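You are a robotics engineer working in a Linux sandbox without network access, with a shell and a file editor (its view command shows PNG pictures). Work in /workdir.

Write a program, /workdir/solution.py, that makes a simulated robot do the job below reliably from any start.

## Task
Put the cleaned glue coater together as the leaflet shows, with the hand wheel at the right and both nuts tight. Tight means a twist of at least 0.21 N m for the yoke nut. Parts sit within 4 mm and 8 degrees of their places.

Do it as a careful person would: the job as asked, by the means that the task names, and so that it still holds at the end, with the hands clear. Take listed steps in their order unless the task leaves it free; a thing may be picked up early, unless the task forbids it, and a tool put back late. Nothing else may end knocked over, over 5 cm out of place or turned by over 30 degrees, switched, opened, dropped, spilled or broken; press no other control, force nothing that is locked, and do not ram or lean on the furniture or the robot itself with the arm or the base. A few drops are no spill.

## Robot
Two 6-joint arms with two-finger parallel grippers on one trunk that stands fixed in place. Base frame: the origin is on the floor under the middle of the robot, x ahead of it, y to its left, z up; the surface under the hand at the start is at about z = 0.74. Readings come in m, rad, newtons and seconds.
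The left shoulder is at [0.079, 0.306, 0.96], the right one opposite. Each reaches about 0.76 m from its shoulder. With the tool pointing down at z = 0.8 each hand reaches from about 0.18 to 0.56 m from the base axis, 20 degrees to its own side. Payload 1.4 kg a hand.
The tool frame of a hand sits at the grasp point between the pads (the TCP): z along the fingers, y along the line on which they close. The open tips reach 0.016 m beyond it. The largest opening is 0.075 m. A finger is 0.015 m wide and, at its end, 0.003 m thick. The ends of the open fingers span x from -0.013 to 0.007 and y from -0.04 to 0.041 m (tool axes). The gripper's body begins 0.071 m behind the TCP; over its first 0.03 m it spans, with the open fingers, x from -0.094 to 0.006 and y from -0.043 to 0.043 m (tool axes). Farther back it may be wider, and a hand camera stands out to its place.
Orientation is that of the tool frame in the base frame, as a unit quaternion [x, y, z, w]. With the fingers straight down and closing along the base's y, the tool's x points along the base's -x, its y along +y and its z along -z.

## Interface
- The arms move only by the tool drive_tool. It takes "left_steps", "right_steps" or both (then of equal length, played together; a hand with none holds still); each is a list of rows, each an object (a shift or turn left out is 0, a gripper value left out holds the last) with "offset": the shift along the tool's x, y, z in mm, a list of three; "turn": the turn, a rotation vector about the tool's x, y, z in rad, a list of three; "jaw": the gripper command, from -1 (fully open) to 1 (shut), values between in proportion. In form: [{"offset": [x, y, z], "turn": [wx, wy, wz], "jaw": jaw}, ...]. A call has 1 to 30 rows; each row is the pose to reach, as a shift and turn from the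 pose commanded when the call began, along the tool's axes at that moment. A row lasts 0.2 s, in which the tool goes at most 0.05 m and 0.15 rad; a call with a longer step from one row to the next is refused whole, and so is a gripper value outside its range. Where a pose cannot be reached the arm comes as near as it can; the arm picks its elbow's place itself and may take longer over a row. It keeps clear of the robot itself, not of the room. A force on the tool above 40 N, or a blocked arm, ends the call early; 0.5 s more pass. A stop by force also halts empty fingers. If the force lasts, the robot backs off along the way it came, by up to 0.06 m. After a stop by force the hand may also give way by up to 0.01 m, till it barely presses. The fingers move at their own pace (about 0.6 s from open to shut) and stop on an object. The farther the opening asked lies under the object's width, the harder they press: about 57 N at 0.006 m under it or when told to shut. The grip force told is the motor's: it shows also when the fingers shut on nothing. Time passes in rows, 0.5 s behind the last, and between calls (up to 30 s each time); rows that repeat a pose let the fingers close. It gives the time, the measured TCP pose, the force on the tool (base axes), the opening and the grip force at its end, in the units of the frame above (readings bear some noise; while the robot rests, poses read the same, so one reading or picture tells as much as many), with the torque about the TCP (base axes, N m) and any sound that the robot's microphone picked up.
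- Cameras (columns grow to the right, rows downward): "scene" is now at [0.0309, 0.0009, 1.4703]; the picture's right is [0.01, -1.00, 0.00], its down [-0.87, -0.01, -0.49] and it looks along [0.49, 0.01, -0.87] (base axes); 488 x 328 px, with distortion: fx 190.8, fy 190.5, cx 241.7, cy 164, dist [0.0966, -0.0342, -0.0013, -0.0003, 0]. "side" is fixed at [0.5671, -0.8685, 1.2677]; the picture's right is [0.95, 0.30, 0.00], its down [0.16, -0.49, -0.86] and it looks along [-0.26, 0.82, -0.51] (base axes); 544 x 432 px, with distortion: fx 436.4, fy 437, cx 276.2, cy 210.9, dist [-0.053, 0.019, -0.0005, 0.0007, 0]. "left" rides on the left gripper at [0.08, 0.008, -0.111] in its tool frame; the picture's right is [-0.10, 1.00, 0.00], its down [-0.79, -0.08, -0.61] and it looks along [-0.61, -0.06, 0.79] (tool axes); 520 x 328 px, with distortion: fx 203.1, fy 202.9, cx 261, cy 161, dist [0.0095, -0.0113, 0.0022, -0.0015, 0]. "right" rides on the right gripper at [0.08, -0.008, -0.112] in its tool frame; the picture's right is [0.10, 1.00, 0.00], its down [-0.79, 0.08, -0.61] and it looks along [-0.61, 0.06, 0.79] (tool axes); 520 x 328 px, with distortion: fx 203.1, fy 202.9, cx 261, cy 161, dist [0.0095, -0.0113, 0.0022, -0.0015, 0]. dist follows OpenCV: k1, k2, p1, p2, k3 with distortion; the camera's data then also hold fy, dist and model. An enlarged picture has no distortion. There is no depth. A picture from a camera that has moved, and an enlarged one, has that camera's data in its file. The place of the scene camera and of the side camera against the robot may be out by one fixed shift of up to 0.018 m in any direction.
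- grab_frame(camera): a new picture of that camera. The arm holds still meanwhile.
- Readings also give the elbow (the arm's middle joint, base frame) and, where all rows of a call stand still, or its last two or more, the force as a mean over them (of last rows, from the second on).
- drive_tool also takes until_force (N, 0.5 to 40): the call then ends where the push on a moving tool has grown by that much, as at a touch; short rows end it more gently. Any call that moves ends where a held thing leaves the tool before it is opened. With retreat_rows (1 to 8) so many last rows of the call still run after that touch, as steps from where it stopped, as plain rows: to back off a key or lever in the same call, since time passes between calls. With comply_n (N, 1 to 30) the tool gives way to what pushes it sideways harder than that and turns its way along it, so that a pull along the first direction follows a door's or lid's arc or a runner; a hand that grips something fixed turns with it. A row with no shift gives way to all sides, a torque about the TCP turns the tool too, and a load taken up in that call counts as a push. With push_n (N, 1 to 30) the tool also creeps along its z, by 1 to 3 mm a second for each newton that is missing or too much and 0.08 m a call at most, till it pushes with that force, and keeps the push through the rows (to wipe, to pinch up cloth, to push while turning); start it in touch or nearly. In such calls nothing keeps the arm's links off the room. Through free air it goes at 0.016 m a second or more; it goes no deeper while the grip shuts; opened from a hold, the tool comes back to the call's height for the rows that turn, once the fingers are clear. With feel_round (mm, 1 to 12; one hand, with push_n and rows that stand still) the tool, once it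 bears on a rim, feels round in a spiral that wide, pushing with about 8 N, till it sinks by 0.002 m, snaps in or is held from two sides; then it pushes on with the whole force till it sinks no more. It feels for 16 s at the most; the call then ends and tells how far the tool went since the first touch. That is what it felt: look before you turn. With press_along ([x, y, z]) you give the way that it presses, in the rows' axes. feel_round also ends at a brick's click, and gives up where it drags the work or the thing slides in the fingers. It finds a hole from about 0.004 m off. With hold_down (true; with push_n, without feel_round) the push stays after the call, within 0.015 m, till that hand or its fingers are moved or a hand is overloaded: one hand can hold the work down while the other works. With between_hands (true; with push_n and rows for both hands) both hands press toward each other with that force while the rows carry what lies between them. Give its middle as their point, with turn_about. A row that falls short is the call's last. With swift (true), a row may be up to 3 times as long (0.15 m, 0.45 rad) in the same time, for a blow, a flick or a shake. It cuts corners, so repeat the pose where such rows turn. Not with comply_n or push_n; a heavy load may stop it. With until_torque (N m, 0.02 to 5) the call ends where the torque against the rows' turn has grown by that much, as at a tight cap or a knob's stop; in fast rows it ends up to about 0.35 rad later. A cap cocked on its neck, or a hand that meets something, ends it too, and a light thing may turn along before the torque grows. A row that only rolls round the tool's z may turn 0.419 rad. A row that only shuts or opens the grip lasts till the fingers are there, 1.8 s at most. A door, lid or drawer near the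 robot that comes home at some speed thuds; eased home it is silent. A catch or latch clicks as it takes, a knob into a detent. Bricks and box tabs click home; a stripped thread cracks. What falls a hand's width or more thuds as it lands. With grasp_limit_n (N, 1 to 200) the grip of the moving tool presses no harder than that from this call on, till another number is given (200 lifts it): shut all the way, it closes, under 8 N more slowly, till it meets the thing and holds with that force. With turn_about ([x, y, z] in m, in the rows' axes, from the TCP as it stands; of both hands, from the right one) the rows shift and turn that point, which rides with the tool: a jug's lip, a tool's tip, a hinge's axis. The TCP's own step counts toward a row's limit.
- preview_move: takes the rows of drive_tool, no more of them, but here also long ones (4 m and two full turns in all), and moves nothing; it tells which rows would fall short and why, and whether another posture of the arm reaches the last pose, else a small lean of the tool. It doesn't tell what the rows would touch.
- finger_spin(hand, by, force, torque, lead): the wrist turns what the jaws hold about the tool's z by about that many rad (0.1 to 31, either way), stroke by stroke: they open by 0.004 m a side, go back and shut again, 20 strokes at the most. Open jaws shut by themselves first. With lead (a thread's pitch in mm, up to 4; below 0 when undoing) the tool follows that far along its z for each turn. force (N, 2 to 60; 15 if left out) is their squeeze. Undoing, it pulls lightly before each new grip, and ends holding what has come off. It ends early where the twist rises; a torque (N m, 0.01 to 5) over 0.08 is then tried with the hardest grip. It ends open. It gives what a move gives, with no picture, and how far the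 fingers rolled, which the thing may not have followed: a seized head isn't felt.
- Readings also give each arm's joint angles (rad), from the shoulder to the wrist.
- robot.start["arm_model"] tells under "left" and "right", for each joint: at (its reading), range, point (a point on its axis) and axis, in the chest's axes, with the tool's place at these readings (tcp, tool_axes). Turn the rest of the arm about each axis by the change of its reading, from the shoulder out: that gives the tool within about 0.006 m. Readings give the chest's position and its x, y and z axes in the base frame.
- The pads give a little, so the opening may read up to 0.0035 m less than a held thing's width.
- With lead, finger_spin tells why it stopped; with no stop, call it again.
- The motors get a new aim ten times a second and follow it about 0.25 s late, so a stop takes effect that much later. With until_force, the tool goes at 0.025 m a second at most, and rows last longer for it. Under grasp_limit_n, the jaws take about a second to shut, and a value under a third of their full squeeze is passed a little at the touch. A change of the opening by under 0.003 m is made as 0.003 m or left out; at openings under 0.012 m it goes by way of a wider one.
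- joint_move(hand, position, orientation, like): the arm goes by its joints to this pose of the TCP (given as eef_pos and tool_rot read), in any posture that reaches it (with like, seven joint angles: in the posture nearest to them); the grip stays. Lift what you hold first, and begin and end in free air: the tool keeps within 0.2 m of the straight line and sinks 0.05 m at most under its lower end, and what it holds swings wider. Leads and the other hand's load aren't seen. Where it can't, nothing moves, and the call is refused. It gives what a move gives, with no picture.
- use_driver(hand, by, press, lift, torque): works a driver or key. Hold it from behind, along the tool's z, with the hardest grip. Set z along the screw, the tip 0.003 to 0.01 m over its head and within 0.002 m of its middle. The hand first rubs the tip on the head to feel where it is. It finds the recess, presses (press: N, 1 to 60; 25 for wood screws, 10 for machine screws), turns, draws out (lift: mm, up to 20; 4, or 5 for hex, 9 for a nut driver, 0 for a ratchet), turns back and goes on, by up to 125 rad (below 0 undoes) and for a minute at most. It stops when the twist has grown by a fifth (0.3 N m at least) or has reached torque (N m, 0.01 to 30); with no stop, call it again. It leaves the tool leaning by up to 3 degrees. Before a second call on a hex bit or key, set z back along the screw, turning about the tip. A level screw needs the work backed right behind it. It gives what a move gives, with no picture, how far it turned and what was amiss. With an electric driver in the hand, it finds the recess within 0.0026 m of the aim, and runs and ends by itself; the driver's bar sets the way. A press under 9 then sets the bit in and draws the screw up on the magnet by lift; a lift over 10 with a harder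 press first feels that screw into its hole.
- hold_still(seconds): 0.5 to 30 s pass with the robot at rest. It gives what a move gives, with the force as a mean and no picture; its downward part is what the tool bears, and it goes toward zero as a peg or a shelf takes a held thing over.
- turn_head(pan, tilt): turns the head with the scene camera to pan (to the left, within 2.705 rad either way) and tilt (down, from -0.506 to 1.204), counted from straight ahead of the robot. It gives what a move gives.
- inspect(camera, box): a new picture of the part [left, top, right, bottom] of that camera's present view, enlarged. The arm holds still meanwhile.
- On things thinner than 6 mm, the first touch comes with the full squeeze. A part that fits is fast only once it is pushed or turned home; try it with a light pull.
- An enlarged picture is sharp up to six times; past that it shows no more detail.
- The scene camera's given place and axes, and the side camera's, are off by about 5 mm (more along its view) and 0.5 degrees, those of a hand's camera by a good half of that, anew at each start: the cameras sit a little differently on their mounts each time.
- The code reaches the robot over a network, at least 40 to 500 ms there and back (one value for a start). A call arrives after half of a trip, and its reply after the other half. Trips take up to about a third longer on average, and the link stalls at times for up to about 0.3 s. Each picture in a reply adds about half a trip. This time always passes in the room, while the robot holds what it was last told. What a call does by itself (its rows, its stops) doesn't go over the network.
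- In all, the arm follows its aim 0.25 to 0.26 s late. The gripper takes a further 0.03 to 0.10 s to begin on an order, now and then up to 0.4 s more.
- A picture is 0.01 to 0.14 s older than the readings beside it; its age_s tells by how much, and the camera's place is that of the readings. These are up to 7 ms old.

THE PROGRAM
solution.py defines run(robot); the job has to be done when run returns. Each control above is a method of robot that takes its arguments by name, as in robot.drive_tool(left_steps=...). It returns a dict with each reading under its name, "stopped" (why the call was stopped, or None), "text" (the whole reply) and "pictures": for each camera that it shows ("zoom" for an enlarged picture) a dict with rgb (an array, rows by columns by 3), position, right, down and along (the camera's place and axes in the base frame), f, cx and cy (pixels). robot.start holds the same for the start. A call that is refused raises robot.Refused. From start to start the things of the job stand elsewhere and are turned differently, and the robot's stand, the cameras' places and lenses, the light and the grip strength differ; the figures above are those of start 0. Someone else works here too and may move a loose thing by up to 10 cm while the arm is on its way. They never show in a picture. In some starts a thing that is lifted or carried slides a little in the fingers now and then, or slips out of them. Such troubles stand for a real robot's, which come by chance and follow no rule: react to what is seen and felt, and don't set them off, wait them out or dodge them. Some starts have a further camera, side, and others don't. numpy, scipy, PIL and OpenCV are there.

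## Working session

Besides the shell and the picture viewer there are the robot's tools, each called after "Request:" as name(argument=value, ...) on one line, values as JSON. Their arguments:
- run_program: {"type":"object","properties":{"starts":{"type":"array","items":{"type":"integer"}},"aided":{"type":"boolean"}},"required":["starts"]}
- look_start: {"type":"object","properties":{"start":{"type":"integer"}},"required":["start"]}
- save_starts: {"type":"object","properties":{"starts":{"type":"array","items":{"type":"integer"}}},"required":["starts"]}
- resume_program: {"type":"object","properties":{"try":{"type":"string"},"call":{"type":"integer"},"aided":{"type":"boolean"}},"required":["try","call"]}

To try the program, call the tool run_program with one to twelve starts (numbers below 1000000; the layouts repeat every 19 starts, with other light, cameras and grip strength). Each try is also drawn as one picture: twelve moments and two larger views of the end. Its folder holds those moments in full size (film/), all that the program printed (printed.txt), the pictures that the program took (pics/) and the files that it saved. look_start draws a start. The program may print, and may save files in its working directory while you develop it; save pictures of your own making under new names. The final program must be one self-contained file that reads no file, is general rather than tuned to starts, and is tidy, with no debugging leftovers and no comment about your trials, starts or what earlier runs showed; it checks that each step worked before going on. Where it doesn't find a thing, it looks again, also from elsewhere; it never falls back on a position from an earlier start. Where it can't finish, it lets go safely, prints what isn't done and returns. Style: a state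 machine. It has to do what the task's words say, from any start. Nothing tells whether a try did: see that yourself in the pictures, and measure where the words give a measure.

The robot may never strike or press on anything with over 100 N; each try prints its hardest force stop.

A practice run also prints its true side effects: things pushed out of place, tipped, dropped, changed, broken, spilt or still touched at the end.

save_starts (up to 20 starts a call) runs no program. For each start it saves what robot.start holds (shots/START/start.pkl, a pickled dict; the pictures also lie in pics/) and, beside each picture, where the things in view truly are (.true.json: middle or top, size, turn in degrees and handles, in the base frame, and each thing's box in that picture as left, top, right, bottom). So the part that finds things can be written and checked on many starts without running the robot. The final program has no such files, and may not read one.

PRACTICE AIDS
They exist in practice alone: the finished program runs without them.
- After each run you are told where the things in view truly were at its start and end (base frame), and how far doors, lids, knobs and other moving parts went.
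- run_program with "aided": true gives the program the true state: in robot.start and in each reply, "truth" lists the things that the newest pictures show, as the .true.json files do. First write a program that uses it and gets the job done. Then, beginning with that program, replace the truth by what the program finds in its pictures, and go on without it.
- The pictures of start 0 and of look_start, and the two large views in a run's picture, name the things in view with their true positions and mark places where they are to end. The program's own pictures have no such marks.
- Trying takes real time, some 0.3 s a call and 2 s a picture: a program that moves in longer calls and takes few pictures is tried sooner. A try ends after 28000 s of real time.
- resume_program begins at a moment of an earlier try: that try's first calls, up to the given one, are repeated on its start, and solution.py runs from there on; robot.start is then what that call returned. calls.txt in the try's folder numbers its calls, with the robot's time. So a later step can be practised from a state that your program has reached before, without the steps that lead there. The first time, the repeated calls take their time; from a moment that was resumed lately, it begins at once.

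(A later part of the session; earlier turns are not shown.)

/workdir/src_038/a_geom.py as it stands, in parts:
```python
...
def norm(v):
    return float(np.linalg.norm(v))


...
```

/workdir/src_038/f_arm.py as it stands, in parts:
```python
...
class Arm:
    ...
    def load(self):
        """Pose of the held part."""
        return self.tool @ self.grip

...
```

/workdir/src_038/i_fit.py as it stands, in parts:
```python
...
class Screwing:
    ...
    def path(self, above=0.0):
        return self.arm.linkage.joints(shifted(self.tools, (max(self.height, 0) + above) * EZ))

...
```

```bash
cd /workdir; cat > grade.py <<'E'
import numpy as np,sys
# order: frame trough feed steel rubber yoke L M U S L M U S N N ; each x y z yaw (mm, deg)
def grade(name,txt):
    v=np.array(txt.split(),float).reshape(-1,4); assert len(v)==16
    a=np.radians(v[0,3]); R=np.array([[np.cos(a),-np.sin(a)],[np.sin(a),np.cos(a)]])
    loc=(v[:,:2]-v[0,:2])@R-(0,17.8); yaw=v[:,3]-v[0,3]
    want=[None,(0,0,765,180),(0,-54,778,180),(11,0,784,360),(0,0,825,180),(0,0,867,180)]+[(78,0,776,180),(78,0,805,180),(78,0,838,180),(78,0,851,0)]*2+[(78,22,879,0)]*2
    d=[];t=[];sides={}
    for k in range(1,16):
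        x,y,z,s=want[k]; sg=np.sign(loc[k,0]) if k>5 else 1
        if k>5: sides[z]=sides.get(z,0)+sg
        d.append(np.linalg.norm([loc[k,0]-sg*x,loc[k,1]-sg*y,v[k,2]-z])); t.append(abs((yaw[k]+s/2)%s-s/2) if s else 0)
    print(name,'worst mm %.1f (part %d)'%(max(d),np.argmax(d)+1),'worst deg %.0f'%max(t),'one per side',not any(sides.values()))
if __name__=='__main__':
  for l in sys.stdin:
    if l.strip(): grade(*l.split(':'))
E
python3 grade.py <<'E'
107:389 34 814 -90 406 34 765 -90 353 34 778 90 407 24 784 -90 407 36 825 90 407 35 867 -90 408 112 776 90 407 112 805 90 406 -44 838 90 406 -43 851 51 406 -45 776 90 406 -45 805 -90 407 112 838 90 406 112 851 -113 429 -44 879 -48 385 112 879 23
108:481 27 814 -179 480 10 765 -179 480 63 778 180 468 9 784 -180 481 9 825 1 481 9 867 180 402 8 776 -179 402 8 805 -179 403 8 838 0 558 10 851 140 559 10 776 0 559 10 805 1 558 9 838 1 403 8 851 -105 403 -14 879 127 559 31 879 -64
109:412 29 814 -16 418 47 765 164 402 -6 778 -16 426 44 784 -16 416 47 825 164 417 46 867 164 341 68 776 -16 342 68 805 -16 493 25 838 -16 493 25 851 -75 492 25 776 -16 492 25 805 164 342 67 838 164 342 67 851 52 498 46 879 109 336 46 879 38
111:480 16 814 -146 489 1 765 34 459 46 778 -146 480 -5 784 -146 489 1 825 34 491 1 867 -146 425 -42 776 34 555 45 805 34 425 -42 838 34 425 -42 851 -78 554 45 776 -146 425 -43 805 -146 554 45 838 34 554 46 851 -34 438 -61 879 130 542 63 879 113
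112:479 -20 814 159 474 -36 765 -21 491 13 778 -21 462 -32 784 159 474 -37 825 159 473 -37 867 159 400 -9 776 -21 400 -9 805 -21 400 -9 838 -21 400 -9 851 111 546 -65 776 159 545 -65 805 -21 546 -65 838 -21 546 -66 851 116 392 -30 879 46 554 -44 879 82
98:406 57 814 81 388 61 765 81 442 52 778 81 390 70 784 81 388 62 825 81 389 60 867 -99 400 138 776 81 400 138 805 -99 376 -17 838 81 376 -17 851 104 376 -16 776 81 376 -18 805 81 400 138 838 81 400 138 851 -164 398 -20 879 177 379 141 879 -69
97:391 36 814 -93 410 35 765 87 355 38 778 87 409 26 784 -93 410 37 825 87 409 36 867 -93 406 -43 776 -93 406 -43 805 87 414 113 838 87 405 -42 851 75 413 114 776 -93 413 114 805 -93 405 -42 838 87 413 113 851 -25 391 114 879 173 428 -44 879 38
101:427 12 814 12 424 31 765 -168 434 -22 778 -167 432 32 784 13 421 30 825 -168 422 30 867 -167 346 13 776 12 500 47 805 -168 346 13 838 12 346 13 851 81 499 47 776 13 346 14 805 -168 499 46 838 -168 499 46 851 -49 494 68 879 148 351 -8 879 -145
104:384 20 814 -94 401 18 765 87 348 23 778 -94 401 8 784 -94 402 19 825 86 402 19 867 -94 397 -59 776 -94 397 -59 805 86 407 98 838 86 407 98 851 -141 407 98 776 -94 407 97 805 86 396 -59 838 -94 396 -59 851 133 385 99 879 -147 418 -60 879 -26
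105:391 51 814 -83 408 52 765 98 355 47 778 -83 410 43 784 -84 409 54 825 97 408 54 867 -83 418 -25 776 -84 418 -25 805 -83 400 130 838 -83 400 130 851 161 400 131 776 -83 400 131 805 -83 418 -24 838 -83 417 -24 851 -128 440 -22 879 81 378 128 879 110
95:365 26 814 -97 382 23 765 83 329 31 778 82 381 14 784 -98 383 25 825 82 382 24 867 -97 393 101 776 -98 393 101 805 82 372 -54 838 82 372 -54 851 14 372 -54 776 82 372 -54 805 -98 393 101 838 -97 393 101 851 -175 371 104 879 35 394 -57 879 92
103:476 7 814 153 469 -8 765 153 492 39 778 153 457 -4 784 153 467 -8 825 -27 468 -9 867 153 399 26 776 153 538 -45 805 -27 538 -45 838 153 398 26 851 -96 538 -45 776 153 398 27 805 -27 398 26 838 -27 538 -45 851 41 389 7 879 0 548 -25 879 -22
E
cat > p4.py <<'E'
import pickle,glob,re,numpy as np
for run in sorted(glob.glob('runs/037_*')):
    tr=pickle.load(open(run+'/trace.pkl','rb'))['trace']; L=open(run+'/notes.txt').read().split('\n'); out=[]; hand=None; cur=None
    for l in L:
        m=re.match(r'(\d+) STROKES (\d)',l)
        if m: hand=('right','left')[int(m[2])]; cur=[]; out.append(cur)
        m=re.match(r'(\d+)   turn (\d+) (\S+) (\S+)',l)
        if m: cur.append((int(m[2]),float(m[3]),tr[int(m[1])-1][2][hand+'_moment'][2]))
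    print(run,[(len(c),c[-1][0],c[-1][1],round(c[-1][2],2), 'free',round(float(np.median([x[2] for x in c[:4]])),2)) for c in out if c])
E
python3 p4.py
```

```text
107 worst mm 2.0 (part 4) worst deg 0 one per side True
108 worst mm 2.3 (part 3) worst deg 1 one per side True
109 worst mm 1.7 (part 3) worst deg 0 one per side True
111 worst mm 1.3 (part 13) worst deg 0 one per side True
112 worst mm 1.5 (part 13) worst deg 0 one per side True
98 worst mm 2.3 (part 4) worst deg 0 one per side True
97 worst mm 2.3 (part 4) worst deg 0 one per side True
101 worst mm 2.4 (part 4) worst deg 1 one per side True
104 worst mm 1.4 (part 8) worst deg 1 one per side True
105 worst mm 1.3 (part 1) worst deg 1 one per side True
95 worst mm 1.2 (part 15) worst deg 1 one per side True
103 worst mm 1.4 (part 1) worst deg 0 one per side True
runs/037_start58 [(41, 2, 0.45, 0.58, 'free', 0.06), (26, 4, 0.68, 0.69, 'free', 0.05), (1, 2, 0.6, 0.64, 'free', 0.64)]
runs/037_start67 [(31, 2, 0.92, 1.01, 'free', 0.04), (34, 2, 0.71, 0.8, 'free', 0.06), (1, 2, 1.04, 1.13, 'free', 1.13)]
runs/037_start76 [(50, 2, 0.56, 0.62, 'free', 0.07), (35, 2, 0.63, 0.71, 'free', 0.06), (1, 2, 0.57, 0.62, 'free', 0.62)]
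runs/037_start80 [(58, 2, 0.76, 0.87, 'free', 0.04), (32, 2, 0.64, 0.69, 'free', 0.05), (1, 2, 0.97, 1.04, 'free', 1.04)]
runs/037_start81 [(30, 2, 0.78, 0.92, 'free', 0.04), (35, 4, 0.82, 0.88, 'free', 0.04), (1, 2, 0.93, 1.0, 'free', 1.0)]
runs/037_start83 [(27, 4, 0.76, 0.73, 'free', 0.06), (32, 2, 0.74, 0.86, 'free', 0.05), (3, 4, 0.79, 0.85, 'free', 0.29)]
runs/037_start84 [(51, 2, 0.97, 0.93, 'free', 0.05), (63, 2, 0.6, 0.73, 'free', 0.08), (1, 2, 0.96, 0.96, 'free', 0.96)]
runs/037_start87 [(47, 2, 0.54, 0.59, 'free', 0.05), (33, 2, 0.54, 0.63, 'free', 0.06), (1, 2, 0.57, 0.64, 'free', 0.64)]
runs/037_start88 []
runs/037_start91 [(40, 4, 0.7, 0.72, 'free', 0.06), (11, 14, -0.02, 0.05, 'free', 0.04), (28, 4, 0.84, 0.99, 'free', 0.05), (3, 4, 0.6, 0.65, 'free', 0.4)]
runs/037_start94 [(46, 2, 0.9, 0.95, 'free', 0.07), (28, 2, 0.78, 0.91, 'free', 0.07), (1, 2, 1.09, 1.11, 'free', 1.11)]
```

```bash
cd /workdir; cat runs/038_start95/printed.txt; grep -n "joint_move" runs/038_start95/calls.txt; grep -v "drive_tool$\|inspect$\|joint_move$" runs/038_start95/calls.txt | head; for s in 103 111 98; do echo $s; grep "joint_move" runs/038_start$s/calls.txt; done; du -sh runs; df -h /workdir | tail -1
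```

```text
fit: the right arm was stopped: stopped in row 26 (right hand): the force on the tool passed its limit at 40 N (the readings are from after the stop); the commanded pose is now the measured one
The glue coater is together and both nuts are tight.
1:1 0.9 s joint_move
3:3 5.9 s joint_move
354:354 788.0 s joint_move
420:420 926.1 s joint_move
5 11.9 s turn_head
6 12.2 s grab_frame
103
1 0.9 s joint_move
3 6.2 s joint_move
111
1 1.0 s joint_move
3 7.3 s joint_move
88 225.7 s joint_move
185 442.4 s joint_move
98
1 1.0 s joint_move
3 6.9 s joint_move
266 625.3 s joint_move
363 823.4 s joint_move
371 839.7 s joint_move
427 939.4 s joint_move
26G	runs
/dev/vda        252G   28G   54G  34% /
```

```bash
cd /workdir; sed -n 335,375p runs/038_start95/calls.txt | tr '\n' ';'; cat > pm.py <<'E'
import sys,glob,cv2,numpy as np,os
run,lo,hi=sys.argv[1],int(sys.argv[2]),int(sys.argv[3]); cols=int(sys.argv[4]) if len(sys.argv)>4 else 4
ps=sorted((int(os.path.basename(p).split('_')[0]),p) for p in glob.glob(f'/workdir/runs/{run}/pics/*.png'))
ims=[]
for n,p in ps:
    if lo<=n<=hi:
        im=cv2.resize(cv2.imread(p),(400,252)); cv2.putText(im,str(n),(4,20),0,0.7,(0,255,255),2); ims.append(im)
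ims=ims[:20]; ims+=[np.zeros_like(ims[0])]*(-len(ims)%cols)
cv2.imwrite('/workdir/v/a.png',np.vstack([np.hstack(ims[k:k+cols]) for k in range(0,len(ims),cols)]))
E
python3 pm.py 038_start95 338 364
```

```text
335 756.0 s inspect;336 756.4 s inspect;337 757.8 s drive_tool;338 758.9 s drive_tool;339 760.0 s drive_tool;340 762.6 s drive_tool;341 762.8 s inspect;342 763.2 s inspect;343 765.2 s drive_tool;344 766.3 s drive_tool;345 767.5 s drive_tool;346 768.6 s drive_tool;347 770.7 s drive_tool;348 772.1 s drive_tool;349 772.3 s inspect;350 772.7 s inspect;351 779.2 s drive_tool;352 781.0 s drive_tool;353 787.1 s drive_tool;354 788.0 s joint_move;355 790.0 s drive_tool;356 792.9 s drive_tool;357 793.2 s inspect;358 800.6 s drive_tool;359 807.4 s drive_tool;360 810.3 s drive_tool;361 810.5 s inspect;362 813.1 s drive_tool;363 814.2 s drive_tool;364 815.7 s drive_tool;365 818.1 s drive_tool;366 823.4 s drive_tool;367 823.7 s inspect;368 824.0 s inspect;369 824.4 s inspect;370 824.7 s inspect;371 825.0 s inspect;372 825.4 s inspect;373 825.7 s inspect;374 826.1 s inspect;375 826.4 s inspect;
```

View /workdir/v/a.png

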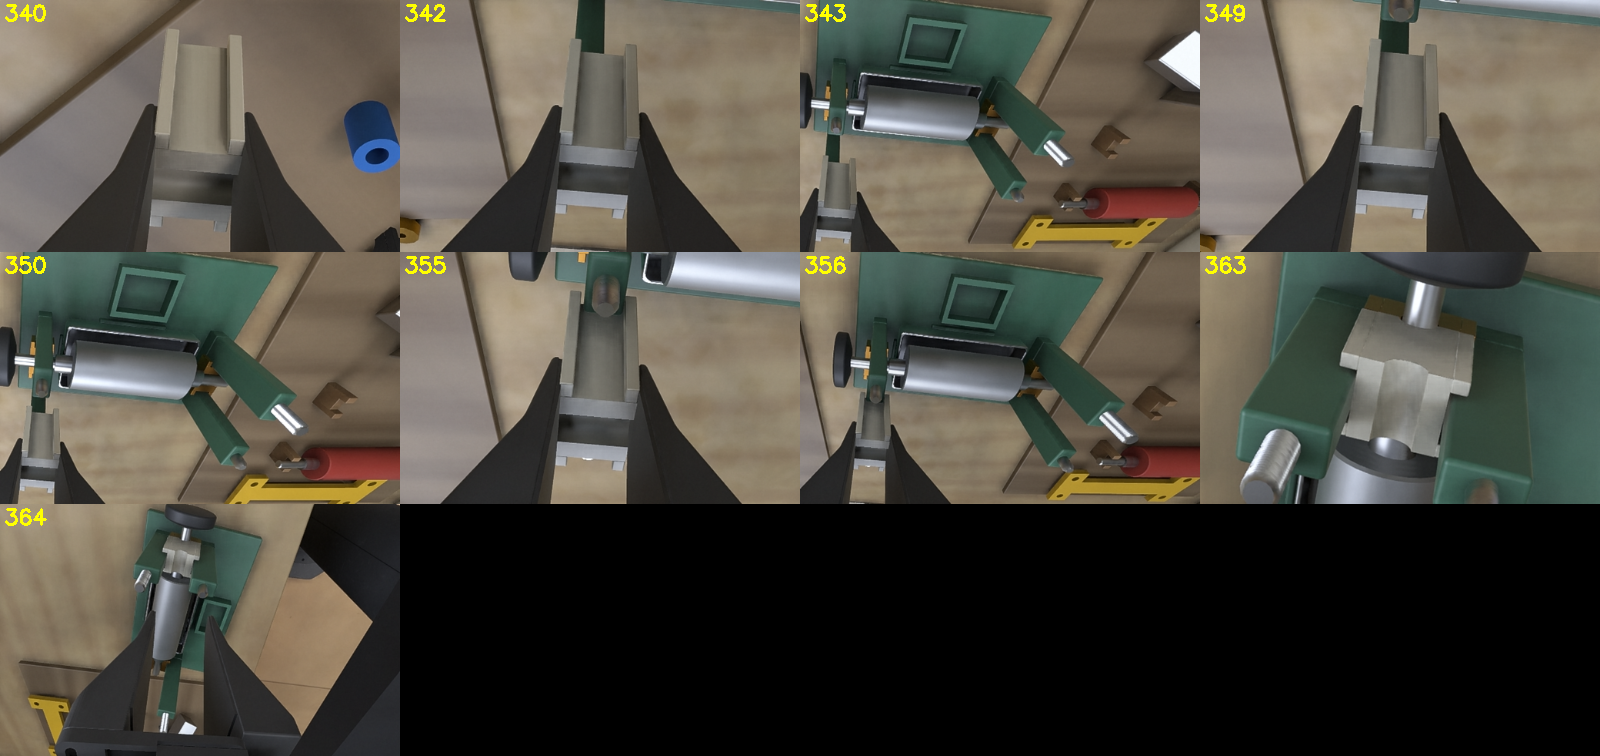

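```bash
cd /workdir; cat > pm.py <<'E'
import sys,glob,cv2,numpy as np,os
run,lo,hi=sys.argv[1],int(sys.argv[2]),int(sys.argv[3]); cols=int(sys.argv[4]) if len(sys.argv)>4 else 4
ps=sorted((int(os.path.basename(p).split('_')[0]),p) for p in glob.glob(f'/workdir/runs/{run}/pics/*.png') if '_zoom' in p)
calls=[int(l.split()[0]) for l in open(f'/workdir/runs/{run}/calls.txt') if l.strip().endswith('inspect')]
print(len(ps),len(calls))
ims=[]
for n,(_,p) in zip(calls,ps):
    if lo<=n<=hi:
        im=cv2.resize(cv2.imread(p),(400,252)); cv2.putText(im,str(n),(4,20),0,0.7,(0,255,255),2); ims.append(im)
ims=ims[:20]; ims+=[np.zeros_like(ims[0])]*(-len(ims)%cols)
cv2.imwrite('/workdir/v/a.png',np.vstack([np.hstack(ims[k:k+cols]) for k in range(0,len(ims),cols)]))
E
python3 pm.py 038_start95 325 364
```

```text
294 294
```

View /workdir/v/a.png

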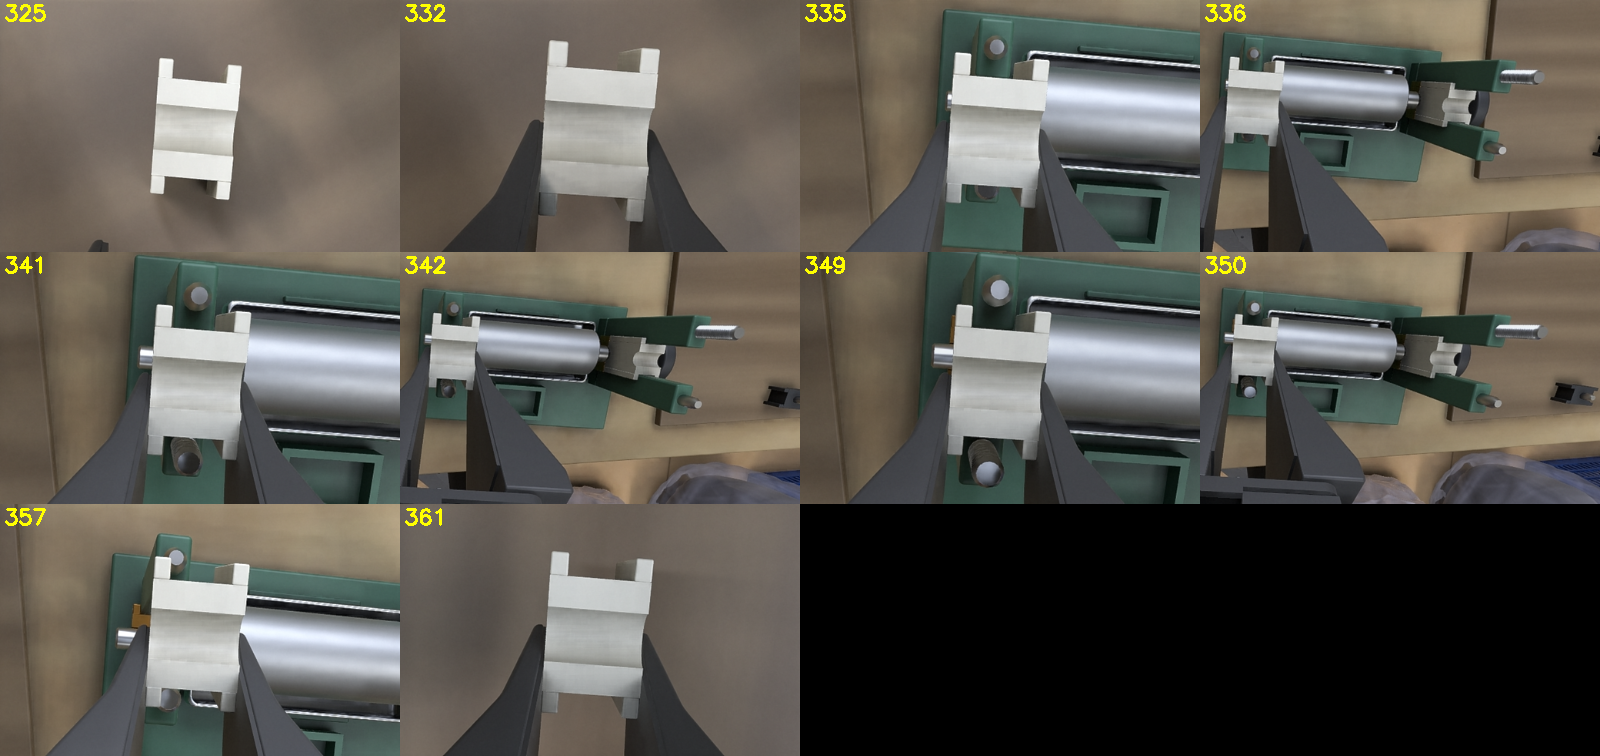

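```bash
cd /workdir; cat > p5.py <<'E'
import glob,re,pickle,numpy as np
n=0
for run in sorted(glob.glob('runs/03[237]_*')):
    L=open(run+'/notes.txt').read().split('\n'); kind=None
    tr=pickle.load(open(run+'/trace.pkl','rb'))['trace']
    for l in L:
        m=re.match(r'\d+ PLAN (\D+) \d (\w+)',l)
        if m: kind,hand=m[1],m[2]
        m=re.match(r'(\d+)   down (\S+) \[(.*)\]',l)
        if m:
            n+=1; o=np.array(m[3].split(),float); r=tr[int(m[1])-1][2]
            if o[2]-float(m[2])>4: print(run,m[1],kind,m[2],o.round(1),np.round(r[hand+'_force'],0))
print(n)
F=[]
for run in sorted(glob.glob('runs/03[237]_*')):
    tr=pickle.load(open(run+'/trace.pkl','rb'))['trace']; L=open(run+'/notes.txt').read().split('\n')
    st={int(l.split()[0]):l.split()[2] for l in L if re.match(r'\d+ STATE',l)}; s=None
    for k,(name,kw,r) in enumerate(tr):
        s=st.get(k,s)
        f=max(np.linalg.norm(r[h+'_force']) for h in('left','right')) if 'left_force' in r else 0
        if f>24 and s!='PULL' and name!='inspect': F.append((round(f),run[5:],k+1,s))
print(sorted(F)[::-1][:30],len(F))
E
python3 p5.py
```

```text
runs/032_start40 359 middle bearing 0.0 [ 0.2  4.  32.4] [-7. -5. 10.]
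runs/032_start40 361 middle bearing 0.0 [-1.2  3.6 30.8] [-8. -8. 10.]
runs/032_start49 195 lower bearing 30.0 [-2.9  3.6 81.7] [ -5. -12.  17.]
runs/032_start49 197 lower bearing 30.0 [-2.1  2.9 81.8] [ -6. -12.  18.]
runs/033_start40 368 middle bearing 0.0 [-1.8  1.5 33.9] [-8. -7. 11.]
runs/033_start40 370 middle bearing 0.0 [-2.3  1.1 32.5] [-8. -8. 12.]
runs/033_start58 169 lower bearing 50.0 [-0.3  1.  54.7] [ 0. -0.  1.]
runs/033_start58 171 lower bearing 50.0 [-0.2  1.  54.7] [ 1. -0.  0.]
runs/037_start76 641 yoke 0.0 [ 0.4 -1.5  5. ] [-1. -1.  8.]
runs/037_start81 347 middle bearing 0.0 [ 1.6 -1.2  4.8] [-2. -4.  4.]
runs/037_start83 257 lower bearing 50.0 [-1.1  0.8 58.8] [-9.  0. 11.]
runs/037_start94 346 middle bearing 0.0 [-0.1  1.   4.3] [-1. -3.  3.]
319
[] 0
```

```bash
cd /workdir; cat > sh.py <<'E'
import sys,re
# lists the head looks (searches) of a run: long rows of inspect calls
L=[l.split() for l in open(f'/workdir/runs/{sys.argv[1]}/calls.txt')]
s=''.join('i' if l[3]=='inspect' else 'd' for l in L)
print(sys.argv[1],[(m.start()+1,L[m.start()][1]) for m in re.finditer('i{8,}',s)])
E
for s in 111 103 112 97 98; do python3 sh.py 038_start$s; done
```

```text
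038_start111 [(7, '14.7'), (94, '244.8'), (131, '322.9'), (464, '1077.4')]
038_start103 [(7, '12.8'), (520, '1145.0'), (659, '1409.0')]
038_start112 [(7, '13.6'), (358, '838.8')]
038_start97 [(7, '13.2'), (347, '828.1'), (370, '878.4')]
038_start98 [(7, '13.6'), (272, '639.7'), (377, '850.8')]
```

```bash
cd /workdir; python3 pm.py 038_start111 408 462
```

```text
367 367
```

View /workdir/v/a.png

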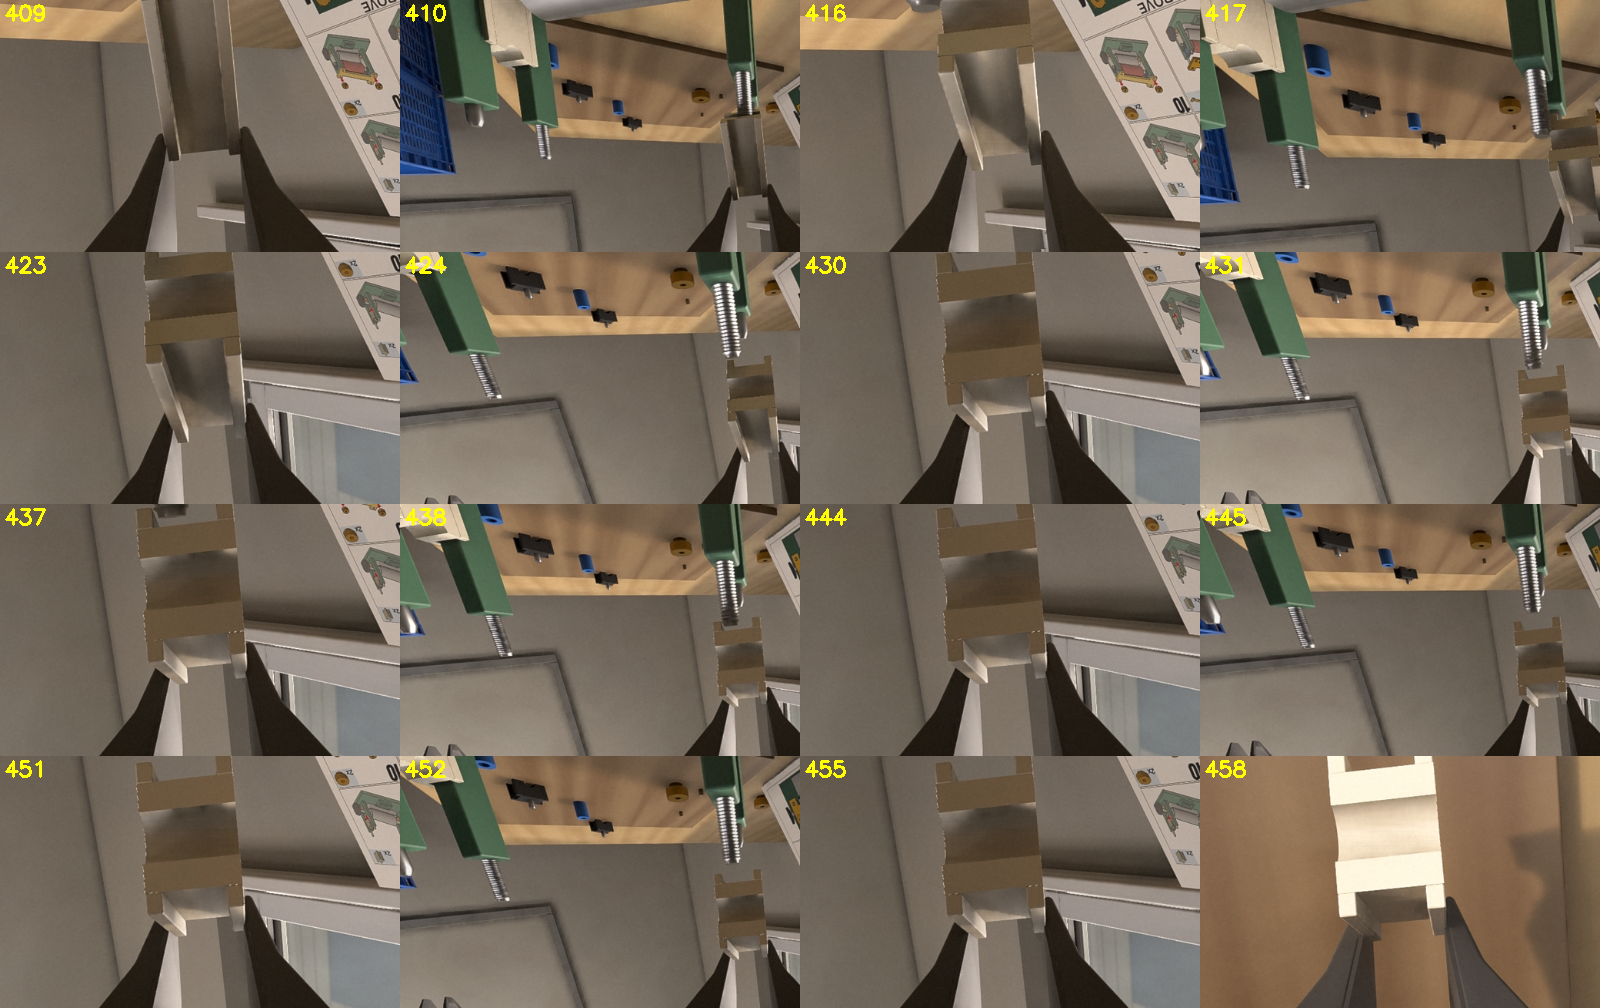

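```bash
cd /workdir; cmp solution.py src_038/final.txt && echo same_as_final; cmp solution.py runs/038_start95/solution.py && echo same_as_run; wc solution.py; ls runs | tail -20; grep -n "open(\|truth\|pickle\|savez\|imwrite\|\.save(" solution.py | head
```

```text
same_as_final
same_as_run
  3098  19204 151772 solution.py
037_start81
037_start83
037_start84
037_start87
037_start88
037_start91
037_start94
038_start101
038_start103
038_start104
038_start105
038_start107
038_start108
038_start109
038_start111
038_start112
038_start95
038_start97
038_start98
039_start98
```

Request:
run_program(starts=[115,118,119,121,125,129,132])

```text
start 115: the program ran to its end; ended at 2306 s after 1019 calls; force stops 1, the hardest at 40 N; side effects: none; picture: runs/040_start115/film.png
truly, at the start (base frame, m): coater frame middle [0.485, 0.103, 0.814], turned -90.0 degrees; glue trough middle [0.308, 0.561, 0.76], turned 125.0 degrees; feed table middle [0.318, 0.332, 0.773], turned -179.0 degrees; steel roller middle [0.426, 0.404, 0.777], turned -90.0 degrees; rubber roller middle [0.506, 0.415, 0.777], turned -90.0 degrees; yoke middle [0.58, 0.405, 0.761], turned -90.0 degrees; lower bearing middle [0.317, -0.335, 0.757], turned 0.0 degrees; middle bearing middle [0.329, -0.285, 0.77], turned -101.0 degrees; upper bearing middle [0.316, -0.21, 0.761], turned -119.0 degrees; spring sleeve middle [0.487, -0.346, 0.759], turned 164.0 degrees; lower bearing middle [0.424, -0.083, 0.757], turned 20.0 degrees; middle bearing middle [0.387, -0.323, 0.77], turned -173.0 degrees; upper bearing middle [0.426, -0.225, 0.761], turned -113.0 degrees; spring sleeve middle [0.467, -0.287, 0.759], turned 23.0 degrees; yoke nut middle [0.779, -0.187, 0.748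], turned -57.0 degrees; yoke nut middle [0.575, -0.252, 0.757], turned 157.0 degrees
truly, at the end (base frame, m): coater frame middle [0.378, 0.093, 0.814], turned -91.0 degrees; glue trough middle [0.396, 0.093, 0.765], turned -90.0 degrees; feed table middle [0.343, 0.094, 0.778], turned 89.0 degrees; steel roller middle [0.397, 0.084, 0.784], turned -91.0 degrees; rubber roller middle [0.397, 0.094, 0.825], turned 89.0 degrees; yoke middle [0.397, 0.093, 0.867], turned -91.0 degrees; lower bearing middle [0.397, 0.172, 0.776], turned -91.0 degrees; middle bearing middle [0.396, 0.014, 0.805], turned -91.0 degrees; upper bearing middle [0.398, 0.171, 0.838], turned 90.0 degrees; spring sleeve middle [0.395, 0.016, 0.851], turned 68.0 degrees; lower bearing middle [0.396, 0.015, 0.776], turned -91.0 degrees; middle bearing middle [0.397, 0.172, 0.805], turned -91.0 degrees; upper bearing middle [0.396, 0.015, 0.838], turned -91.0 degrees; spring sleeve middle [0.397, 0.171, 0.851], turned -158.0 degrees; yoke nut middle [0.375, 0.171, 0.879], turned -63.0 degrees; yoke nut middle [0.418, 0.015, 0.879], turned 133.0 degrees
fit: the lower bearing has slipped
take: the right arm was stopped: stopped in row 1 (right hand): the force on the tool passed its limit at 40 N (the readings are from after the stop); the commanded pose is now the measured one
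The glue coater is together and both nuts are tight.

start 118: the program ran to its end; ended at 2328 s after 1062 calls; force stops 0; side effects: none; picture: runs/040_start118/film.png
truly, at the start (base frame, m): coater frame middle [0.477, 0.113, 0.814], turned 121.0 degrees; glue trough middle [0.312, 0.54, 0.76], turned -111.0 degrees; feed table middle [0.306, 0.324, 0.773], turned -139.0 degrees; steel roller middle [0.426, 0.404, 0.777], turned -90.0 degrees; rubber roller middle [0.506, 0.415, 0.777], turned -90.0 degrees; yoke middle [0.58, 0.405, 0.761], turned -90.0 degrees; lower bearing middle [0.359, -0.144, 0.757], turned -159.0 degrees; middle bearing middle [0.304, -0.31, 0.77], turned 28.0 degrees; upper bearing middle [0.33, -0.193, 0.761], turned 97.0 degrees; spring sleeve middle [0.428, -0.32, 0.759], turned 76.0 degrees; lower bearing middle [0.46, -0.083, 0.757], turned -132.0 degrees; middle bearing middle [0.392, -0.222, 0.77], turned -179.0 degrees; upper bearing middle [0.527, -0.198, 0.761], turned 16.0 degrees; spring sleeve middle [0.407, -0.275, 0.759], turned 50.0 degrees; yoke nut middle [0.593, -0.251, 0.757], turned -134.0 degrees; yoke nut middle [0.637, -0.307, 0.752], turned -71.0 degrees
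truly, at the end (base frame, m): coater frame middle [0.413, 0.107, 0.814], turned 122.0 degrees; glue trough middle [0.399, 0.098, 0.765], turned 122.0 degrees; feed table middle [0.444, 0.127, 0.778], turned 122.0 degrees; steel roller middle [0.392, 0.108, 0.784], turned 122.0 degrees; rubber roller middle [0.398, 0.098, 0.825], turned 122.0 degrees; yoke middle [0.398, 0.098, 0.867], turned -58.0 degrees; lower bearing middle [0.439, 0.032, 0.776], turned 122.0 degrees; middle bearing middle [0.357, 0.164, 0.805], turned 122.0 degrees; upper bearing middle [0.357, 0.163, 0.838], turned -58.0 degrees; spring sleeve middle [0.357, 0.163, 0.851], turned 19.0 degrees; lower bearing middle [0.357, 0.164, 0.776], turned -58.0 degrees; middle bearing middle [0.439, 0.031, 0.805], turned 122.0 degrees; upper bearing middle [0.439, 0.031, 0.838], turned 122.0 degrees; spring sleeve middle [0.44, 0.031, 0.851], turned -15.0 degrees; yoke nut middle [0.458, 0.043, 0.879], turned -106.0 degrees; yoke nut middle [0.338, 0.152, 0.879], turned 3.0 degrees
take: the lower bearing has slipped
fit: the lower bearing has slipped
fit: the lower bearing has slipped
The glue coater is together and both nuts are tight.

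start 119: the program ran to its end; ended at 2248 s after 1077 calls; force stops 0; side effects: none; picture: runs/040_start119/film.png
truly, at the start (base frame, m): coater frame middle [0.508, 0.062, 0.814], turned -103.0 degrees; glue trough middle [0.38, 0.43, 0.76], turned -90.0 degrees; feed table middle [0.361, 0.292, 0.773], turned 8.0 degrees; steel roller middle [0.476, 0.354, 0.777], turned -90.0 degrees; rubber roller middle [0.556, 0.365, 0.777], turned -90.0 degrees; yoke middle [0.63, 0.355, 0.761], turned -90.0 degrees; lower bearing middle [0.571, -0.383, 0.757], turned -97.0 degrees; middle bearing middle [0.365, -0.268, 0.77], turned 43.0 degrees; upper bearing middle [0.392, -0.368, 0.761], turned -24.0 degrees; spring sleeve middle [0.344, -0.137, 0.759], turned -39.0 degrees; lower bearing middle [0.546, -0.096, 0.757], turned -118.0 degrees; middle bearing middle [0.471, -0.365, 0.77], turned -38.0 degrees; upper bearing middle [0.447, -0.278, 0.761], turned 119.0 degrees; spring sleeve middle [0.558, -0.259, 0.759], turned -38.0 degrees; yoke nut middle [0.681, -0.172, 0.752], turned -71.0 degrees; yoke nut middle [0.761, -0.206, 0.748], turned -145.0 degrees
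truly, at the end (base frame, m): coater frame middle [0.378, 0.057, 0.814], turned -103.0 degrees; glue trough middle [0.395, 0.053, 0.765], turned 77.0 degrees; feed table middle [0.343, 0.066, 0.778], turned -103.0 degrees; steel roller middle [0.393, 0.041, 0.784], turned -102.0 degrees; rubber roller middle [0.396, 0.055, 0.825], turned 78.0 degrees; yoke middle [0.396, 0.054, 0.867], turned -103.0 degrees; lower bearing middle [0.379, -0.023, 0.776], turned -102.0 degrees; middle bearing middle [0.378, -0.023, 0.805], turned 77.0 degrees; upper bearing middle [0.378, -0.023, 0.838], turned -102.0 degrees; spring sleeve middle [0.378, -0.023, 0.851], turned -170.0 degrees; lower bearing middle [0.413, 0.13, 0.776], turned 78.0 degrees; middle bearing middle [0.412, 0.13, 0.805], turned -102.0 degrees; upper bearing middle [0.413, 0.13, 0.838], turned 77.0 degrees; spring sleeve middle [0.413, 0.13, 0.851], turned -105.0 degrees; yoke nut middle [0.4, -0.027, 0.879], turned -96.0 degrees; yoke nut middle [0.391, 0.134, 0.879], turned -118.0 degrees
take: the trough has slipped
fit: the trough has slipped
take: the nut does not sit right in the fingers
The glue coater is together and both nuts are tight.

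start 121: the program ran to its end; ended at 2061 s after 1022 calls; force stops 0; side effects: none; picture: runs/040_start121/film.png
truly, at the start (base frame, m): coater frame middle [0.474, 0.114, 0.814], turned -80.0 degrees; glue trough middle [0.318, 0.427, 0.76], turned 7.0 degrees; feed table middle [0.339, 0.209, 0.757], turned -150.0 degrees; steel roller middle [0.426, 0.404, 0.777], turned -90.0 degrees; rubber roller middle [0.506, 0.415, 0.777], turned -90.0 degrees; yoke middle [0.58, 0.405, 0.761], turned -90.0 degrees; lower bearing middle [0.38, -0.323, 0.757], turned 33.0 degrees; middle bearing middle [0.31, -0.329, 0.77], turned -108.0 degrees; upper bearing middle [0.303, -0.187, 0.761], turned -1.0 degrees; spring sleeve middle [0.279, -0.097, 0.75], turned -30.0 degrees; lower bearing middle [0.439, -0.112, 0.757], turned -31.0 degrees; middle bearing middle [0.498, -0.335, 0.77], turned -70.0 degrees; upper bearing middle [0.498, -0.18, 0.761], turned -143.0 degrees; spring sleeve middle [0.414, -0.184, 0.759], turned 10.0 degrees; yoke nut middle [0.613, -0.171, 0.757], turned 49.0 degrees; yoke nut middle [0.602, -0.298, 0.757], turned -104.0 degrees
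truly, at the end (base frame, m): coater frame middle [0.375, 0.106, 0.814], turned -79.0 degrees; glue trough middle [0.392, 0.109, 0.765], turned -78.0 degrees; feed table middle [0.34, 0.099, 0.778], turned 101.0 degrees; steel roller middle [0.395, 0.1, 0.784], turned -79.0 degrees; rubber roller middle [0.392, 0.11, 0.825], turned 101.0 degrees; yoke middle [0.392, 0.111, 0.867], turned -78.0 degrees; lower bearing middle [0.378, 0.186, 0.776], turned -79.0 degrees; middle bearing middle [0.377, 0.187, 0.805], turned -79.0 degrees; upper bearing middle [0.408, 0.033, 0.838], turned -79.0 degrees; spring sleeve middle [0.376, 0.186, 0.851], turned -14.0 degrees; lower bearing middle [0.408, 0.034, 0.776], turned -79.0 degrees; middle bearing middle [0.408, 0.033, 0.805], turned -79.0 degrees; upper bearing middle [0.377, 0.186, 0.838], turned 102.0 degrees; spring sleeve middle [0.408, 0.033, 0.851], turned -93.0 degrees; yoke nut middle [0.356, 0.182, 0.879], turned 56.0 degrees; yoke nut middle [0.429, 0.038, 0.879], turned -119.0 degrees
inspect: the nut is not where it was
screw: the left arm was stopped: stopped in row 14 (left hand): the held thing left the tool; the commanded pose is now the measured one
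The glue coater is together and both nuts are tight.

start 125: the program ran to its end; ended at 2219 s after 1076 calls; force stops 0; side effects: none; picture: runs/040_start125/film.png
truly, at the start (base frame, m): coater frame middle [0.499, 0.113, 0.814], turned -1.0 degrees; glue trough middle [0.324, 0.551, 0.757], turned 3.0 degrees; feed table middle [0.301, 0.294, 0.773], turned 98.0 degrees; steel roller middle [0.43, 0.382, 0.777], turned -90.0 degrees; rubber roller middle [0.51, 0.393, 0.777], turned -90.0 degrees; yoke middle [0.584, 0.383, 0.761], turned -90.0 degrees; lower bearing middle [0.3, -0.164, 0.757], turned -178.0 degrees; middle bearing middle [0.588, -0.322, 0.77], turned 36.0 degrees; upper bearing middle [0.396, -0.348, 0.759], turned 128.0 degrees; spring sleeve middle [0.289, -0.075, 0.759], turned -49.0 degrees; lower bearing middle [0.439, -0.076, 0.757], turned -44.0 degrees; middle bearing middle [0.331, -0.331, 0.77], turned -35.0 degrees; upper bearing middle [0.419, -0.253, 0.761], turned -153.0 degrees; spring sleeve middle [0.475, -0.231, 0.759], turned -135.0 degrees; yoke nut middle [0.705, -0.155, 0.748], turned 88.0 degrees; yoke nut middle [0.538, -0.195, 0.757], turned 30.0 degrees
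truly, at the end (base frame, m): coater frame middle [0.386, 0.057, 0.814], turned 0.0 degrees; glue trough middle [0.386, 0.075, 0.765], turned 1.0 degrees; feed table middle [0.386, 0.021, 0.778], turned 1.0 degrees; steel roller middle [0.396, 0.075, 0.784], turned 1.0 degrees; rubber roller middle [0.384, 0.075, 0.825], turned -179.0 degrees; yoke middle [0.386, 0.075, 0.867], turned -179.0 degrees; lower bearing middle [0.308, 0.075, 0.776], turned -179.0 degrees; middle bearing middle [0.464, 0.076, 0.805], turned -179.0 degrees; upper bearing middle [0.463, 0.075, 0.838], turned 1.0 degrees; spring sleeve middle [0.308, 0.075, 0.851], turned -19.0 degrees; lower bearing middle [0.463, 0.076, 0.776], turned 1.0 degrees; middle bearing middle [0.307, 0.074, 0.805], turned 1.0 degrees; upper bearing middle [0.308, 0.075, 0.838], turned 1.0 degrees; spring sleeve middle [0.463, 0.075, 0.851], turned -18.0 degrees; yoke nut middle [0.464, 0.098, 0.879], turned 110.0 degrees; yoke nut middle [0.308, 0.052, 0.879], turned 158.0 degrees
The glue coater is together and both nuts are tight.

start 129: the program ran to its end; ended at 2394 s after 1045 calls; force stops 0; side effects: none; picture: runs/040_start129/film.png
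truly, at the start (base frame, m): coater frame middle [0.55, 0.053, 0.814], turned 156.0 degrees; glue trough middle [0.367, 0.51, 0.76], turned 166.0 degrees; feed table middle [0.346, 0.266, 0.773], turned -120.0 degrees; steel roller middle [0.477, 0.357, 0.777], turned -91.0 degrees; rubber roller middle [0.557, 0.366, 0.777], turned -91.0 degrees; yoke middle [0.631, 0.355, 0.761], turned -91.0 degrees; lower bearing middle [0.393, -0.227, 0.757], turned 133.0 degrees; middle bearing middle [0.332, -0.217, 0.77], turned 155.0 degrees; upper bearing middle [0.49, -0.215, 0.761], turned 1.0 degrees; spring sleeve middle [0.337, -0.142, 0.759], turned -48.0 degrees; lower bearing middle [0.488, -0.157, 0.757], turned 123.0 degrees; middle bearing middle [0.608, -0.377, 0.77], turned 140.0 degrees; upper bearing middle [0.461, -0.359, 0.761], turned 7.0 degrees; spring sleeve middle [0.496, -0.304, 0.759], turned -116.0 degrees; yoke nut middle [0.607, -0.202, 0.757], turned 86.0 degrees; yoke nut middle [0.639, -0.253, 0.757], turned -39.0 degrees
truly, at the end (base frame, m): coater frame middle [0.431, 0.044, 0.814], turned 155.0 degrees; glue trough middle [0.423, 0.027, 0.765], turned 155.0 degrees; feed table middle [0.446, 0.077, 0.778], turned 154.0 degrees; steel roller middle [0.412, 0.033, 0.784], turned 155.0 degrees; rubber roller middle [0.422, 0.028, 0.825], turned 155.0 degrees; yoke middle [0.424, 0.028, 0.867], turned 155.0 degrees; lower bearing middle [0.494, -0.005, 0.776], turned 155.0 degrees; middle bearing middle [0.493, -0.005, 0.805], turned 155.0 degrees; upper bearing middle [0.352, 0.061, 0.838], turned -25.0 degrees; spring sleeve middle [0.352, 0.061, 0.851], turned -175.0 degrees; lower bearing middle [0.352, 0.061, 0.776], turned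 155.0 degrees; middle bearing middle [0.352, 0.061, 0.805], turned 155.0 degrees; upper bearing middle [0.494, -0.005, 0.838], turned 155.0 degrees; spring sleeve middle [0.494, -0.005, 0.851], turned -138.0 degrees; yoke nut middle [0.343, 0.041, 0.879], turned 93.0 degrees; yoke nut middle [0.503, 0.014, 0.879], turned -6.0 degrees
The glue coater is together and both nuts are tight.

start 132: the program ran to its end; ended at 1750 s after 599 calls; force stops 0; side effects: none; picture: runs/040_start132/film.png
truly, at the start (base frame, m): coater frame middle [0.556, 0.047, 0.814], turned -99.0 degrees; glue trough middle [0.371, 0.407, 0.76], turned 38.0 degrees; feed table middle [0.371, 0.203, 0.773], turned -100.0 degrees; steel roller middle [0.476, 0.354, 0.777], turned -90.0 degrees; rubber roller middle [0.556, 0.365, 0.777], turned -90.0 degrees; yoke middle [0.63, 0.355, 0.761], turned -90.0 degrees; lower bearing middle [0.517, -0.394, 0.755], turned -128.0 degrees; middle bearing middle [0.473, -0.202, 0.77], turned -174.0 degrees; upper bearing middle [0.368, -0.175, 0.761], turned -98.0 degrees; spring sleeve middle [0.339, -0.399, 0.75], turned -92.0 degrees; lower bearing middle [0.534, -0.098, 0.757], turned -82.0 degrees; middle bearing middle [0.43, -0.201, 0.77], turned -146.0 degrees; upper bearing middle [0.492, -0.251, 0.761], turned 147.0 degrees; spring sleeve middle [0.507, -0.298, 0.759], turned -138.0 degrees; yoke nut middle [0.601, -0.232, 0.757], turned 117.0 degrees; yoke nut middle [0.611, -0.356, 0.757], turned -125.0 degrees
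truly, at the end (base frame, m): coater frame middle [0.374, 0.048, 0.814], turned -97.0 degrees; glue trough middle [0.371, 0.407, 0.76], turned 38.0 degrees; feed table middle [0.372, 0.204, 0.773], turned -110.0 degrees; steel roller middle [0.476, 0.354, 0.777], turned -90.0 degrees; rubber roller middle [0.556, 0.365, 0.777], turned -90.0 degrees; yoke middle [0.63, 0.355, 0.761], turned -90.0 degrees; lower bearing middle [0.517, -0.394, 0.755], turned -128.0 degrees; middle bearing middle [0.473, -0.202, 0.77], turned -174.0 degrees; upper bearing middle [0.368, -0.175, 0.761], turned -98.0 degrees; spring sleeve middle [0.339, -0.399, 0.75], turned -92.0 degrees; lower bearing middle [0.534, -0.098, 0.757], turned -82.0 degrees; middle bearing middle [0.43, -0.201, 0.77], turned -146.0 degrees; upper bearing middle [0.492, -0.251, 0.761], turned 147.0 degrees; spring sleeve middle [0.507, -0.298, 0.759], turned -138.0 degrees; yoke nut middle [0.601, -0.232, 0.757], turned 117.0 degrees; yoke nut middle [0.611, -0.356, 0.757], turned -125.0 degrees
pull: the left arm was stopped: stopped in row 5 (left hand): the arm was blocked; the commanded pose is now the measured one
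inspect: the trough is not where it was
inspect: the trough is not where it was
inspect: the trough is not where it was
rake: the trough is out of reach
inspect: the trough is not where it was
inspect: the trough is not where it was
inspect: the trough is not where it was
inspect: the trough is not where it was
inspect: the trough is not where it was
choose: no way is found to bring the trough to its place
recover: something is in the right arm's way
recover: something is in the right arm's way
Not done: trough, lower bearing, lower bearing, steel roller, middle bearing, middle bearing, rubber roller, upper bearing, upper bearing, sleeve, sleeve, yoke, nut, nut, feed table
```

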